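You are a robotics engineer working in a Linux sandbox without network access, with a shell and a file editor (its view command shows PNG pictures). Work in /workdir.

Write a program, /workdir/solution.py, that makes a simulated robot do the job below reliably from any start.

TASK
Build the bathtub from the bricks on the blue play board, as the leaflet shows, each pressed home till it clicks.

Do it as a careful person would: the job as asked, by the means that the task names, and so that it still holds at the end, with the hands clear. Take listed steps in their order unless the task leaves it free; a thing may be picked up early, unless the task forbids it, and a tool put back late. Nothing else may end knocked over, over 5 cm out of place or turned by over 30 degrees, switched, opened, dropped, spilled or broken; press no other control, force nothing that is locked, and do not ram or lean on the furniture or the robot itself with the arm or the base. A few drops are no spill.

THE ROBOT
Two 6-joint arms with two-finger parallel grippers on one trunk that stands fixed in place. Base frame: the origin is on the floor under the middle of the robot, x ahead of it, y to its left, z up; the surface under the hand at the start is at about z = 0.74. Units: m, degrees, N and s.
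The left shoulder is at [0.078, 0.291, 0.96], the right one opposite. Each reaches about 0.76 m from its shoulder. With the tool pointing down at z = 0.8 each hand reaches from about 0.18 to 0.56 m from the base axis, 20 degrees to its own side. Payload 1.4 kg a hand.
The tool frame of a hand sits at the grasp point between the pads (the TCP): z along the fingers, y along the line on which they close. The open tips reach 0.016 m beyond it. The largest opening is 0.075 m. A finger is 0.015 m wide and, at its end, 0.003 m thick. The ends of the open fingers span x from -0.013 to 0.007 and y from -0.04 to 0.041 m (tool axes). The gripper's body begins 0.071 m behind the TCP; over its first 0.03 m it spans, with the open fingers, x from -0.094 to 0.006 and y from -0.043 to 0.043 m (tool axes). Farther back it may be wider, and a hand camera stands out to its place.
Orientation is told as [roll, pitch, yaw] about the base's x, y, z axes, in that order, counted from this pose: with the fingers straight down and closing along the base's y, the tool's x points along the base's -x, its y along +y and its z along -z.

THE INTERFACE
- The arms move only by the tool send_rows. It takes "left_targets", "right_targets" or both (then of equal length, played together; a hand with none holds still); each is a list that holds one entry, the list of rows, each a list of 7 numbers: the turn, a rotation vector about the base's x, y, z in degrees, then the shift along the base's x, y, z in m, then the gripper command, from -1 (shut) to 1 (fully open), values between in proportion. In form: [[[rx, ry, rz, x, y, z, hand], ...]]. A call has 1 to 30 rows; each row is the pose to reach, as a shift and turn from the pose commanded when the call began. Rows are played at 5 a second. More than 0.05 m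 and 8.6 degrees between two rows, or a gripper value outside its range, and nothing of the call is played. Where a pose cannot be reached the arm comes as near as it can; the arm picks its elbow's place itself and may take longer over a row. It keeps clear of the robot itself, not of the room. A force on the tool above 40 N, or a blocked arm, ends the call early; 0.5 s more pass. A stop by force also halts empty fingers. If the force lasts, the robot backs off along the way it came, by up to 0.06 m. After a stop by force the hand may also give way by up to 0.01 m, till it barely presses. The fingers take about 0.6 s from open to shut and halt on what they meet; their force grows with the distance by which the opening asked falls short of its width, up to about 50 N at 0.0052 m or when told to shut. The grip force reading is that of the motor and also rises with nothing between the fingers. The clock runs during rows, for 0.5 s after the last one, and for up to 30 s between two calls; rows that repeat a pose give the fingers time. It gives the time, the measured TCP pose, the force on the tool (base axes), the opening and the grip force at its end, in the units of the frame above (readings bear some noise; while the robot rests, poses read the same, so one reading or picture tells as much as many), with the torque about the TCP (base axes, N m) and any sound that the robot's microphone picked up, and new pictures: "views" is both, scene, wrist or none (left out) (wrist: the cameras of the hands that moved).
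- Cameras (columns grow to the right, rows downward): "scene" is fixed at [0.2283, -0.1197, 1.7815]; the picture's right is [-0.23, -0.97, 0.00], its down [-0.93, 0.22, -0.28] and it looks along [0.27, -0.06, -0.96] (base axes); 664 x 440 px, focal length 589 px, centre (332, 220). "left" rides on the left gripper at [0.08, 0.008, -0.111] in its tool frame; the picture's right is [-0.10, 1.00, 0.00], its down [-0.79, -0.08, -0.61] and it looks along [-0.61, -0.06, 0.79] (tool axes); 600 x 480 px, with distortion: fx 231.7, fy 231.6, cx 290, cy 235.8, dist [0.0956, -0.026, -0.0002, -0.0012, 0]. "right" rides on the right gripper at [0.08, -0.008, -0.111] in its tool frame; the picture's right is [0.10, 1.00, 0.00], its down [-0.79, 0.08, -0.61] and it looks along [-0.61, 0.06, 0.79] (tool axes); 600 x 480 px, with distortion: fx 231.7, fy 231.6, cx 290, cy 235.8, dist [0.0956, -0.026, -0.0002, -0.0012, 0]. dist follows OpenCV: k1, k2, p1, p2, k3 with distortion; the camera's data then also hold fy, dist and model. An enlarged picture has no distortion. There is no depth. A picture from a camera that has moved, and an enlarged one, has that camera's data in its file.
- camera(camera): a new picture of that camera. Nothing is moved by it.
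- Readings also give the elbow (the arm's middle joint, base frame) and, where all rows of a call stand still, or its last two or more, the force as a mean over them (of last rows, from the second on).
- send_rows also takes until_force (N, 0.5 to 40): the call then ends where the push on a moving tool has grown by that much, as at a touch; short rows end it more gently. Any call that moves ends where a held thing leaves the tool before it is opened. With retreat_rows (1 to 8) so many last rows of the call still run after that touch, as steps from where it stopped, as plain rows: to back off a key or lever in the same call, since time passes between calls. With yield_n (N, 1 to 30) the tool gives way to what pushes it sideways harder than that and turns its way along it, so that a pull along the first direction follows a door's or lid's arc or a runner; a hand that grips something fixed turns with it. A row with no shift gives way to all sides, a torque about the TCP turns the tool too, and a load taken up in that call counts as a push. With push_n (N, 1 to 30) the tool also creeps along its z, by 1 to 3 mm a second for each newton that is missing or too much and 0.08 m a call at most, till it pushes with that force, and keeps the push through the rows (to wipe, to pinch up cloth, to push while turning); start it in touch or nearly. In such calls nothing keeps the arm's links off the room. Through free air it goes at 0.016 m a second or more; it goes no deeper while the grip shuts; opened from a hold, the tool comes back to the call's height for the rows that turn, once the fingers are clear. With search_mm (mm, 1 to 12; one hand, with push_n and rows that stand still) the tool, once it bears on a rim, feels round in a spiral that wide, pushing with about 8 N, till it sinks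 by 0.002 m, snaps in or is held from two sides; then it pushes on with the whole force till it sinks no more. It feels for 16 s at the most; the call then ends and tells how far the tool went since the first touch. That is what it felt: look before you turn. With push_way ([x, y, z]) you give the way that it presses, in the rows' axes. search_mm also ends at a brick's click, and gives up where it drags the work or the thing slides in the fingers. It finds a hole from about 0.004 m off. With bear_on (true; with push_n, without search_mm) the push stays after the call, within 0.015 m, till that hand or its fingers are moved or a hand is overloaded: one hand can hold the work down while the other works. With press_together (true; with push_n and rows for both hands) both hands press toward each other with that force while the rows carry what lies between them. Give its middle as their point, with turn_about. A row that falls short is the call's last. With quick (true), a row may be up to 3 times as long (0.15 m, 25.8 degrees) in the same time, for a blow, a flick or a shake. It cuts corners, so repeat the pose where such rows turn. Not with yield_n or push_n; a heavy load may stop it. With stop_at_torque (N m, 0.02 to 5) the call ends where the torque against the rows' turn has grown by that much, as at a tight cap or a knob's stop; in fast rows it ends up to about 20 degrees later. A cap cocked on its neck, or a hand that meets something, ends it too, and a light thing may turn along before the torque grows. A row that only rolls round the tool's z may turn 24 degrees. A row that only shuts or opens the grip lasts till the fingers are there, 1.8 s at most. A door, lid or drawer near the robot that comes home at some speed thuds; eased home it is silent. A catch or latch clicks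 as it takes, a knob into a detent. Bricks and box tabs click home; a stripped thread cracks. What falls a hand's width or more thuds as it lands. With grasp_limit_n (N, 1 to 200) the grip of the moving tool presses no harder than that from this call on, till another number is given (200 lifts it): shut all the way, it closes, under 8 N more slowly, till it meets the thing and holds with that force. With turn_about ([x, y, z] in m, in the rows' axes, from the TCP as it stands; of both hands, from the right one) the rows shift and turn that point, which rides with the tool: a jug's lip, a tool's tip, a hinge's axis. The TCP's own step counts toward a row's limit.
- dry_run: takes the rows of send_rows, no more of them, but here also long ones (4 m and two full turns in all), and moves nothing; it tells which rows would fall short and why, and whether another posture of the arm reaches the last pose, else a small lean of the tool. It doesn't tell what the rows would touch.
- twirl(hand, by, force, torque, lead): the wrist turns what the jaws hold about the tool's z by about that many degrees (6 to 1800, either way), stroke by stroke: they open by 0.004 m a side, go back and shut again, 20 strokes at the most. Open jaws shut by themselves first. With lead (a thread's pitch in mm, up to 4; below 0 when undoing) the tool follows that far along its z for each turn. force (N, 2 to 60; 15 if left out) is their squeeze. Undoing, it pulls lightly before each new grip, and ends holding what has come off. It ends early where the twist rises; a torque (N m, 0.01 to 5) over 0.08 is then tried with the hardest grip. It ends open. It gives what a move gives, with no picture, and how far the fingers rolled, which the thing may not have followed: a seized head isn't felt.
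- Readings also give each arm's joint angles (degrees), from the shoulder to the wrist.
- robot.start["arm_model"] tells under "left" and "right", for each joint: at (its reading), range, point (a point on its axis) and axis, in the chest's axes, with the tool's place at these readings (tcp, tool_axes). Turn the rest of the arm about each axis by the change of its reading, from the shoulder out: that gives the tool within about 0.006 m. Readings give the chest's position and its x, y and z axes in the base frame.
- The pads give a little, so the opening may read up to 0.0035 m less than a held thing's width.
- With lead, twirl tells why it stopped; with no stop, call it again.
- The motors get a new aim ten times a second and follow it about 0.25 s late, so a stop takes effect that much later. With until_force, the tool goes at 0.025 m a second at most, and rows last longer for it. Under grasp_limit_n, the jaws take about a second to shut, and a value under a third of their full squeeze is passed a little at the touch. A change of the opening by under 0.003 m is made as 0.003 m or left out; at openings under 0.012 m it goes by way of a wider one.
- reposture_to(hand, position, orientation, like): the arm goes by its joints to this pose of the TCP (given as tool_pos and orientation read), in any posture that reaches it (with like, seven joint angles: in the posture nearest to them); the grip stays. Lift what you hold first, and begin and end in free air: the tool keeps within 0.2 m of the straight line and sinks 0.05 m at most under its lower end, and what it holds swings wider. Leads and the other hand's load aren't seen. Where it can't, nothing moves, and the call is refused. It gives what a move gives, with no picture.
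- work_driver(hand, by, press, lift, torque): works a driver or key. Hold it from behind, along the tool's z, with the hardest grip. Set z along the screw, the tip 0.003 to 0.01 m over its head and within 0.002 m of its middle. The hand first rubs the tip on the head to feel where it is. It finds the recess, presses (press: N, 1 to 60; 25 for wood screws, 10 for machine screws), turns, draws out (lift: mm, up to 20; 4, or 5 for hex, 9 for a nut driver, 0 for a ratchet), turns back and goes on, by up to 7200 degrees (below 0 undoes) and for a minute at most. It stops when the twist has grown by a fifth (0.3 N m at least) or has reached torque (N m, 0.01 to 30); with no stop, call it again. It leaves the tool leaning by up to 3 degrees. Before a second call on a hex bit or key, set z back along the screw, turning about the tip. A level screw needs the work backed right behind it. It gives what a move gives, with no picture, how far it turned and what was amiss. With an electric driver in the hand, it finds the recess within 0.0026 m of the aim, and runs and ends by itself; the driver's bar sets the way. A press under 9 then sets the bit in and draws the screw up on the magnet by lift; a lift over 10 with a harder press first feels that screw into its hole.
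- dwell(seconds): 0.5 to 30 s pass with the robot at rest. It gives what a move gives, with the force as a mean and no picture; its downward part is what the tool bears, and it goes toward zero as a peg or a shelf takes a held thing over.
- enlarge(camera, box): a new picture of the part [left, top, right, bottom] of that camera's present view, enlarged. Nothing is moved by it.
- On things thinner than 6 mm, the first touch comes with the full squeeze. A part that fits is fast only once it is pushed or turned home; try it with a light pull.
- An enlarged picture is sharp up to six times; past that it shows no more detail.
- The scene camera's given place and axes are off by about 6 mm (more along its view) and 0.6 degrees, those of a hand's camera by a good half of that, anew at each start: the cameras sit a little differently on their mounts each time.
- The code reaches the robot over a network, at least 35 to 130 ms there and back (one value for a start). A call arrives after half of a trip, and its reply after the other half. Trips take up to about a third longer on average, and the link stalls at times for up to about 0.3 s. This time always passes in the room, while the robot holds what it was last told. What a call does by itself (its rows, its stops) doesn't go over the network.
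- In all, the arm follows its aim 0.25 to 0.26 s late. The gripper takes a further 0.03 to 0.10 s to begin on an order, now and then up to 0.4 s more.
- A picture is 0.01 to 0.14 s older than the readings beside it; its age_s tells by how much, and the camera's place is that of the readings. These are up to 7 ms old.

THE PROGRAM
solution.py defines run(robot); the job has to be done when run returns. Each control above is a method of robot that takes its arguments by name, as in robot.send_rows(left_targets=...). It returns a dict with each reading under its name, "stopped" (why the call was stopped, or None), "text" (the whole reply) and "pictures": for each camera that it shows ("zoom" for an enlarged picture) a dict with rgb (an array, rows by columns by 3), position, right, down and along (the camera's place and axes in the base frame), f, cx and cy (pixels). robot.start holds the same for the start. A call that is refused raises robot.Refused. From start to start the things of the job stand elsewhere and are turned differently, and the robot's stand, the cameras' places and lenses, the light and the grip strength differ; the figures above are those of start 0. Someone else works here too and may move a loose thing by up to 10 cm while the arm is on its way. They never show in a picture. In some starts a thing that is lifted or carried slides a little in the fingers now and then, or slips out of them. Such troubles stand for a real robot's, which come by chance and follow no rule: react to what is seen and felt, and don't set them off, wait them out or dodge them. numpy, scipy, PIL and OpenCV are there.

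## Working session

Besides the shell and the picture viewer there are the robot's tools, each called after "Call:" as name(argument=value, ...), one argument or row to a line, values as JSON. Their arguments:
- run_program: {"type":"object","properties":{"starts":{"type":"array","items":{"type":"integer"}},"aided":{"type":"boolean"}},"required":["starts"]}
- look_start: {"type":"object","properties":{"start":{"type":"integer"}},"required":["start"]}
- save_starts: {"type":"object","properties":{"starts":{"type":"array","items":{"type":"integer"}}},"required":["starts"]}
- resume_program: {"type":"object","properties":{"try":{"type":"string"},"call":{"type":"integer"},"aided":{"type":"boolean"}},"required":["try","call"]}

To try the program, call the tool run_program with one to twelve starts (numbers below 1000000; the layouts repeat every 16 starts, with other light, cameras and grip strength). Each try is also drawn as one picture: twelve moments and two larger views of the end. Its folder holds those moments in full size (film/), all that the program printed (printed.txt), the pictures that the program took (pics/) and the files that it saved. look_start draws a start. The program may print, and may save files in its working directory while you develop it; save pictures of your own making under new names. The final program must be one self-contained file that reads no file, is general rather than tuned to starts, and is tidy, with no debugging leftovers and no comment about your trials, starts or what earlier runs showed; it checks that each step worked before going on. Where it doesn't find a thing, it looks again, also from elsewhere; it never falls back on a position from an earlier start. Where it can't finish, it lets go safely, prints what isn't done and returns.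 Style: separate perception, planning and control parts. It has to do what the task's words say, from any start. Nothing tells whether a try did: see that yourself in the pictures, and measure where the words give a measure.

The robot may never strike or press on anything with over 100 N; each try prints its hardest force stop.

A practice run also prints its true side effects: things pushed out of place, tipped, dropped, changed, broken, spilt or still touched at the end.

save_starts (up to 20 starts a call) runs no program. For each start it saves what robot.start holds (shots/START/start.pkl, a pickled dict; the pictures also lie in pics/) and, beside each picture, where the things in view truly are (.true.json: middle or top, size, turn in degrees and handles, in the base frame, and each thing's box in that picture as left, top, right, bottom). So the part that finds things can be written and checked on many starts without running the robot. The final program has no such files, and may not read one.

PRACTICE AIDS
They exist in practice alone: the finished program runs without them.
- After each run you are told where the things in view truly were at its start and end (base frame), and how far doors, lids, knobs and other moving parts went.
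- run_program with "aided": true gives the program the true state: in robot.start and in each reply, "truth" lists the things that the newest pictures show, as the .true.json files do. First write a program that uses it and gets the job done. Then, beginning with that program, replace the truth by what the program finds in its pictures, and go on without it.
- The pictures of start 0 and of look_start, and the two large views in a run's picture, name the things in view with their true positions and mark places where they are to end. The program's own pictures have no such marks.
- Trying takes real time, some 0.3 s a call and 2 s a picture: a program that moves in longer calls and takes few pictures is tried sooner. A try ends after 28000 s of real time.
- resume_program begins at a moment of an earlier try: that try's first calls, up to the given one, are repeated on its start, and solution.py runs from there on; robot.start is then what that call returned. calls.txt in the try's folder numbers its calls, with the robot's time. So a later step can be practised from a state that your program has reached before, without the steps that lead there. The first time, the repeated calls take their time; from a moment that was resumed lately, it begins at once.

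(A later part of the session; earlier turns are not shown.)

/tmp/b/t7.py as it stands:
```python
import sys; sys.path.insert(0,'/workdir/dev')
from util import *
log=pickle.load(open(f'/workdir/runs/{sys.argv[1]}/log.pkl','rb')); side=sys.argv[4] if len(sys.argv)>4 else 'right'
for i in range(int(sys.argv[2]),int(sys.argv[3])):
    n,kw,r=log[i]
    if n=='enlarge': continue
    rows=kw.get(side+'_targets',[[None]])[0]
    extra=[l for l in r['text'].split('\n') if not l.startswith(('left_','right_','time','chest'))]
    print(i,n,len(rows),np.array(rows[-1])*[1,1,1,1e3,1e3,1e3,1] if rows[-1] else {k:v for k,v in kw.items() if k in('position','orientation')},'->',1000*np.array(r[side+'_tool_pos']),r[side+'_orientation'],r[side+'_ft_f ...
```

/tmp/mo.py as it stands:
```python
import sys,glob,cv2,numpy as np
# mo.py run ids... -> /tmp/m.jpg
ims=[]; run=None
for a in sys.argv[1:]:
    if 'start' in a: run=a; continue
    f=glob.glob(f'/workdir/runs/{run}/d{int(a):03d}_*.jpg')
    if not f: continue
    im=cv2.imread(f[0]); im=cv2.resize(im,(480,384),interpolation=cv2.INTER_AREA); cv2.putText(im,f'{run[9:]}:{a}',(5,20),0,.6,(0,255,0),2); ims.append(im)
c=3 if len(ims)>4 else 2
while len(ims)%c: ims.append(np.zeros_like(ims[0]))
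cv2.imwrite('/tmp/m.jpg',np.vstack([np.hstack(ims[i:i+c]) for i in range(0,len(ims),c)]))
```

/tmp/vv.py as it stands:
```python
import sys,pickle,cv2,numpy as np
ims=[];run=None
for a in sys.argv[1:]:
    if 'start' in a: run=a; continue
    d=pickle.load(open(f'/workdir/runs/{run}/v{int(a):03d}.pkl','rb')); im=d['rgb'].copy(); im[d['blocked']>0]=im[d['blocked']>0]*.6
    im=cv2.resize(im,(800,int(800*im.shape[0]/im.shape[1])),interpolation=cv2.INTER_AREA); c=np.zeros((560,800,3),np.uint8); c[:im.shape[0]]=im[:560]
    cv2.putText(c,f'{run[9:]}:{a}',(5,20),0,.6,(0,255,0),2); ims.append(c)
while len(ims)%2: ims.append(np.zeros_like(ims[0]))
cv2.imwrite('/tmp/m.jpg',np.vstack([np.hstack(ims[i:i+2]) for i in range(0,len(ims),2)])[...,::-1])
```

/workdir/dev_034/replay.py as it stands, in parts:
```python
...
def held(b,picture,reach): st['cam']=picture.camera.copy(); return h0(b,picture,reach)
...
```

```bash
cd /workdir/runs; cat > /tmp/sum.sh <<'E'
#!/bin/bash
cd /workdir/runs; for r in $1_start*; do echo "== ${r:9}: $(grep -E 'DONE|HEARD.*(pop|held|thud)|TAMP|ANEW|ADOPT|UNS|Looking|Giving|CRASH|Not set|Not heard|bathtub|SHOVE|DRAGGED|OUT OF' $r/out.txt | sed -E 's/^DONE ([0-9]+) unclicked 0.*/\1/; s/^DONE ([0-9]+) unclicked (-?[0-9]+).*/\1(u\2)/; s/ *HEARD.*pop.*/POP/; s/ *HEARD.*held.*/SLIP/; s/ *HEARD.*thud.*/THUD/; s/^(TAMP|ADOPT|UNSUITED|SHOVE).*/\1/; s/Looking again, because (the )?/<</; s/ (brick|plate)//; s/ is not where it was./ gone>/; s/The bathtub.*/OK/; s/ t [0-9.]+$//; s/ +/ /g' | tr '\n' ' ' | cut -c1-900)"; done
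E
chmod +x /tmp/sum.sh; /tmp/sum.sh 035
```

```text
== 60: 1 2 3 SHOVE DRAGGED [ 533.54 -220.39 747. ] [-2.41 -0.67 0.05 0.06 0.44 -0.04] DRAGGED [ 494.02 -224.32 747. ] [ 3.75 1.11 1.33 -0.04 -0.46 0.03] 4 5 UNSTRADDLED 6 7 8 9 10 11 12 13 14 15 <<red 1x1 round gone> 16 17 18 OK 
== 61: SLIP <<left arm stopped in row 4 (left hand): the held thing left the tool. 1 2 3 4 5 6 7 <<white 1x6 gone> 8 9 10 11 12 13 14 15 16 17 18 OK 
== 62: 1 2 3 4 5 6 7 8 9 10 11 12 13 14 <<blue 1x1 round gone> 15 16 17 <<fingers did not close on the grey 2x2. <<fingers did not close on the grey 2x2. <<grey 2x2 gone> <<no grasp leads on toward setting the grey 2x2. <<no grasp leads on toward setting the grey 2x2. <<no grasp leads on toward setting the grey 2x2. <<no grasp leads on toward setting the grey 2x2. <<no grasp leads on toward setting the grey 2x2.  OUT OF REACH <<no grasp leads on toward setting the grey 2x2.  OUT OF REACH <<no grasp leads on toward setting the grey 2x2.  OUT OF REACH <<no grasp leads on toward setting the grey 2x2.  OUT OF REACH <<no grasp leads on toward setting the grey 2x2.  OUT OF REACH <<no grasp leads on toward setting the grey 2x2.  OUT OF REACH <<no grasp leads on toward setting the grey 2x2.  OUT OF REACH <<no grasp leads on toward setting the grey 2x2. Giving up, because no move leads on. Not set: grey
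== 63: 1 2 3 4 5 6 7 8 9 SHOVE DRAGGED [ 552.99 -200.02 747. ] [-0.42 1.18 1.03 0.24 0.13 0.22] DRAGGED [ 494.36 -197.53 747. ] [ 3.04 0.98 0.8 0.37 -0.51 -0.64] 10 11 12 13 14 15 16 17 18 OK 
== 64: 1 2 3 4 5 6 7 8 9 10 11 <<green 6x10 gone> 12 13 14 15 16 17 18 OK 
== 65: <<white 1x4 gone> <<white 1x4 gone> <<white 1x4 gone> <<white 1x4 gone> <<white 1x4 gone> <<white 1x4 gone> <<white 1x4 gone> <<white 1x4 gone> <<white 1x4 gone> <<white 1x4 gone> <<white 1x4 gone> <<white 1x4 gone> 1 2 3 UNSUITED 4 5 6 <<white 1x6 has slid in the fingers. 7 UNSTRADDLED 8 9 <<white 1x4 gone> 10 11 12 13 14 15 UNSTRADDLED 16 UNSUITED 17 18 OK 
== 66: 1 2 3 4 5 6 7 8 9 10 11 12 13 14 SHOVE DRAGGED [ 546.48 -147.15 747. ] [-2.34 0.59 0.22 0.25 0.06 0.23] DRAGGED [ 491.75 -173.27 747. ] [ 3.75 0.29 1.3 0.4 -0.42 -0.46] 15 <<red 1x1 round has slid in the fingers. 16 17 18 OK 
== 67: 1 2 3 <<white 2x8 gone> 4 5 UNSTRADDLED 6 7 8 <<white 1x4 gone> 9 10 <<pink 2x2 round gone> 11 12 13 14 15 16 17 18 OK 
== 68: 1 2 3 4 5 <<blue 2x3 gone> 6 7 <<white 1x6 has slid in the fingers. 8 9 10 11 12 POP 13(u1) TAMP 14 15 16 17 18 OK 
== 69: 1 2 3 4 5 6 7 8 9 10 11 12 13 14 15 16 <<grey 1x2 gone> 17 SHOVE DRAGGED [ 559.83 -219.94 747. ] [-4. 2.13 -0.31 0.16 0.29 0.67] DRAGGED [ 496.32 -214.15 747. ] [ 5.58 -0.16 1.05 0.24 -0.77 -0.23] 18 OK 
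== 70: <<yellow 2x4 gone> 1 2 3 4 5 6 7 8 9 10 11 SLIP <<left arm stopped in row 4 (left hand): the held thing left the tool. 12 13 14 15 16 17 18 OK 
== 71: 1 2 3 4 5 6 7 8 9 10 11 12 13 14 15 16 17 18 OK 
```

```bash
cd /workdir/runs; awk '/^DONE 17/,0' 035_start62/out.txt | grep -v "== call" | sed -E 's/ +/ /g; s/ (brick|plate)//; s/ t [0-9.]+.*//; s/([0-9]\.[0-9])[0-9]/\1/g; s/ E \[.*//' | head -90 | cut -c1-130; echo; grep -v "== call" 035_start65/out.txt | sed -E 's/ +/ /g; s/ (brick|plate)//; s/ t [0-9.]+.*//; s/([0-9]\.[0-9])[0-9]/\1/g; s/ E \[.*//' | head -60 | cut -c1-130
```

```text
DONE 17 unclicked 0
PICK grey 2x2 right at [ 641.4 -249.5 756.6 ] tilt 0 tool z [ 0.3 -0.0 -0.9]
[392] fit grey 2x2 0.8/0.7 283 
 sight moved [-0.6 3.6 0. ] yaw -0.9
[393] fit grey 2x2 0.7/0.7 283 
 sight moved [-0.2 -0.1 0. ] yaw -0.1
[394] fit grey 2x2 0.7/0.7 282 
 sight moved [ 0.6 -1.5 0. ] yaw -0.0
 at [-1.5 -0.1 -0.5]
 shut w 8.0 of 31.4 from 51
Looking again, because the fingers did not close on the grey 2x2.
SETBACK call 780
[395] view gr60:80 gr4:88
survey missing []
PICK grey 2x2 right at [ 664.4 -251.5 756.6 ] tilt 0 tool z [ 0.3 -0.0 -0.9]
[396] fit grey 2x2 0.7/0.7 283 
 sight moved [ 1.2 -2.6 0. ] yaw -1.2
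[397] fit grey 2x2 0.7/0.6 283 
 sight moved [-0.0 0.0 0. ] yaw 0.1
[398] fit grey 2x2 0.7/0.6 264 
 sight moved [-0.1 -0.2 -0. ] yaw 0.0
 at [ 1.4 3.1 -1.0]
 shut w 8.0 of 31.4 from 51
Looking again, because the fingers did not close on the grey 2x2.
SETBACK call 797
[399] view gr60:60
survey missing []
PICK grey 2x2 right at [ 665.4 -254.4 756.6 ] tilt 0 tool z [ 0.5 -0.0 -0.8]
[400] fit grey 2x2 0.4/0.4 215 
[401] fit grey 2x2 0.4/0.4 213 
Looking again, because the grey 2x2 is not where it was.
SETBACK call 814
[402] view gr60:81 gr2:78 gr2:62
survey missing []
Looking again, because no grasp leads on toward setting the grey 2x2.
SETBACK call 822
[403] view gr60:69
survey missing []
Looking again, because no grasp leads on toward setting the grey 2x2.
SETBACK call 828
[404] view 
survey missing []
Looking again, because no grasp leads on toward setting the grey 2x2.
SETBACK call 834
[405] view 
survey missing []
Looking again, because no grasp leads on toward setting the grey 2x2.
SETBACK call 840
[406] view 
survey missing []
Looking again, because no grasp leads on toward setting the grey 2x2.
SETBACK call 846
 OUT OF REACH
[407] view 
survey missing []
Looking again, because no grasp leads on toward setting the grey 2x2.
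SETBACK call 852
 OUT OF REACH
[408] view 
survey missing []
Looking again, because no grasp leads on toward setting the grey 2x2.
SETBACK call 858
 OUT OF REACH
[409] view 
survey missing []
Looking again, because no grasp leads on toward setting the grey 2x2.
SETBACK call 864
 OUT OF REACH
[410] view 
survey missing []
Looking again, because no grasp leads on toward setting the grey 2x2.
SETBACK call 870
 OUT OF REACH
[411] view 
survey missing []
Looking again, because no grasp leads on toward setting the grey 2x2.
SETBACK call 876
 OUT OF REACH
[412] view 
survey missing []
Looking again, because no grasp leads on toward setting the grey 2x2.
SETBACK call 882
 OUT OF REACH
[413] view 
survey missing []
Looking again, because no grasp leads on toward setting the grey 2x2.
SETBACK call 888
Giving up, because no move leads on.
Not set: grey 2x2 (step 11)
END rt 4502

[1] view ye8:93 wh6:88 ye8:86 re1:86 br4:84 bl1:83 wh16:57
[2] view gr60:68 wh16:94 wh4:93 wh6:92 ye8:92 re1:87 bl1:84 gr2:82 br4:65 pi4:55
[3] view gr60:96 wh6:89 pi4:89 gr2:74
[4] view wh16:91 wh6:90 pu2:89 bl6:81 bl6:77
[5] view bl6:92 gr4:90 gr2:88 bl6:83
survey missing []
PICK white 1x4 right at [ 480.6 -217.9 760.7] tilt 180 tool z [-0.0 0.5 -0.8]
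[6] fit white 1x4 0.4/0.4 182 
[7] fit white 1x4 0.4/0.4 182 
Looking again, because the white 1x4 is not where it was.
SETBACK call 43
[8] view gr60:92 pi4:90 pu2:89 wh6:82 gr2:68
survey missing []
PICK white 1x4 right at [ 479. -216.9 760.7] tilt 179 tool z [-0.0 0.5 -0.8]
[9] fit white 1x4 0.5/0.4 182 
[10] fit white 1x4 0.5/0.4 182 
Looking again, because the white 1x4 is not where it was.
SETBACK call 54
[11] view gr60:93 pi4:90 wh6:89 pu2:81 gr2:77
survey missing []
PICK white 1x4 right at [ 479.1 -217.5 760.7] tilt 178 tool z [-0.0 0.6 -0.7]
[12] fit white 1x4 0.5/0.5 209 NOCOLOUR
[13] fit white 1x4 0.4/0.4 184 
Looking again, because the white 1x4 is not where it was.
SETBACK call 65
[14] view gr60:93 pi4:91 pu2:89 wh6:85 gr2:69
survey missing []
PICK white 1x4 right at [ 478.9 -217.1 760.7] tilt 177 tool z [ 0. 0.6 -0.7]
[15] fit white 1x4 0.5/0.5 209 NOCOLOUR
[16] fit white 1x4 0.5/0.5 209 NOCOLOUR
Looking again, because the white 1x4 is not where it was.
SETBACK call 76
[17] view gr60:93 pi4:90 pu2:88 wh6:84
survey missing []
PICK white 1x4 right at [ 478.8 -217.0 760.7] tilt 176 tool z [ 0.0 0.5 -0.8]
[18] fit white 1x4 0.6/0.5 190 NOCOLOUR
[19] fit white 1x4 0.5/0.4 182 
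Looking again, because the white 1x4 is not where it was.
SETBACK call 87
[20] view gr60:93 wh6:92 pi4:90 gr2:84 pu2:53
survey missing []
PICK white 1x4 right at [ 479.3 -217.0 760.7] tilt 175 tool z [ 0.0 0.5 -0.8]
[21] fit white 1x4 0.6/0.5 179 NOCOLOUR
[22] fit white 1x4 0.6/0.5 208 NOCOLOUR
Looking again, because the white 1x4 is not where it was.
SETBACK call 98
[23] view gr60:92 wh6:93 pi4:89 gr2:83
survey missing []
PICK white 1x4 right at [ 478.8 -216.9 760.7] tilt 175 tool z [ 0.0 0.6 -0.7]
[24] fit white 1x4 0.5/0.4 208 NOCOLOUR
[25] fit white 1x4 0.6/0.5 212 NOCOLOUR
Looking again, because the white 1x4 is not where it was.
SETBACK call 109
[26] view gr60:93 wh6:91 pi4:89 gr2:83
survey missing []
PICK white 1x4 right at [ 479.4 -217.6 760.7] tilt 175 tool z [ 0.0 0.6 -0.7]
[27] fit white 1x4 0.6/0.5 209 NOCOLOUR
[28] fit white 1x4 0.5/0.4 211 NOCOLOUR
Looking again, because the white 1x4 is not where it was.
SETBACK call 120
```

```bash
cd /workdir/runs; python /tmp/mo.py 035_start62 392 394 396 398 400 035_start65 6; cp /tmp/m.jpg /tmp/m1.jpg; python /tmp/vv.py 035_start62 395 399 402 404; python /tmp/b/t7.py 035_start62 771 781 | cut -c1-150;  python /tmp/b/t7.py 035_start62 790 798 | cut -c1-150
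```

```text
771 send_rows 2 [-0.02  0.2  -0.1  -1.1  -0.86 13.45 -0.5 ] -> [ 481.8 -258.1  880.5] [-2.0, -0.6, 0.1] [0.6, 0.1, 0.5] right joints allow a turn abou
772 send_rows 21 [-19.56 -10.16  79.54 134.66   7.75 -82.18   0.35] -> [ 621.  -250.4  817.4] [-22.3, 2.2, 79.9] [1.0, 0.7, 0.9] right joints allow a 
774 send_rows 4 [ 1.62 -1.86 -0.91 12.1   2.89 -8.14  0.35] -> [ 628.2 -248.6  804. ] [-23.1, 1.4, 79.1] [-3.1, -0.6, 1.0] right joints allow a turn a
776 send_rows 5 [ -0.35  -0.17  -0.64   7.44  -3.05 -20.77   0.35] -> [ 636.7 -248.7  783.7] [-23.1, 1.5, 78.9] [-1.1, -0.6, 0.1] right joints allow a
778 send_rows 3 [-0.02  0.27  0.24 -1.7   1.41  5.3  -1.  ] -> [ 640.2 -248.2  790.1] [-24.2, 1.6, 78.9] [-0.5, 0.3, 1.3] right joints allow a turn ab
779 send_rows 3 [-0.4  -0.99 -0.03  3.14 -0.    6.49  0.35] -> [ 639.8 -248.7  789.4] [-24.1, 1.7, 78.9] [1.5, 0.6, 0.1] right joints allow a turn abo
780 send_rows 4 [ -0.36   0.14  -0.31 -17.01   2.55  35.77   0.35] -> [ 625.  -245.8  818.8] [-23.9, 1.9, 78.7] [2.6, 1.3, -0.6] right joints allow a 
791 send_rows 3 [ -0.91  -1.12  -0.97  14.22  -5.7  -13.71   0.35] -> [ 653.1 -248.4  800. ] [22.9, -1.8, -97.1] [-2.1, -1.0, 0.7] right joints allow 
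793 send_rows 5 [  0.28  -0.    -0.07   7.97   0.38 -20.36   0.35] -> [ 664.9 -249.6  782. ] [23.4, -1.6, -97.2] [-3.1, -0.6, 0.5] right joints allow 
795 send_rows 3 [-0.02 -0.17  0.24 -0.52  2.74  4.7  -1.  ] -> [ 667.2 -248.5  786.1] [24.1, -1.4, -97.2] [0.2, -0.8, 0.5] right joints allow a turn a
796 send_rows 3 [ 0.15 -0.6  -0.05  2.12  0.36  3.68  0.35] -> [ 667.  -248.6  786.2] [24.0, -1.4, -97.2] [-0.7, -0.8, -0.1] right joints allow a turn
797 send_rows 4 [ -0.24   0.33  -0.25 -16.83   2.15  34.84   0.35] -> [ 651.8 -247.8  814.5] [23.4, -1.6, -97.3] [2.6, 0.1, -0.9] right joints allow a
```

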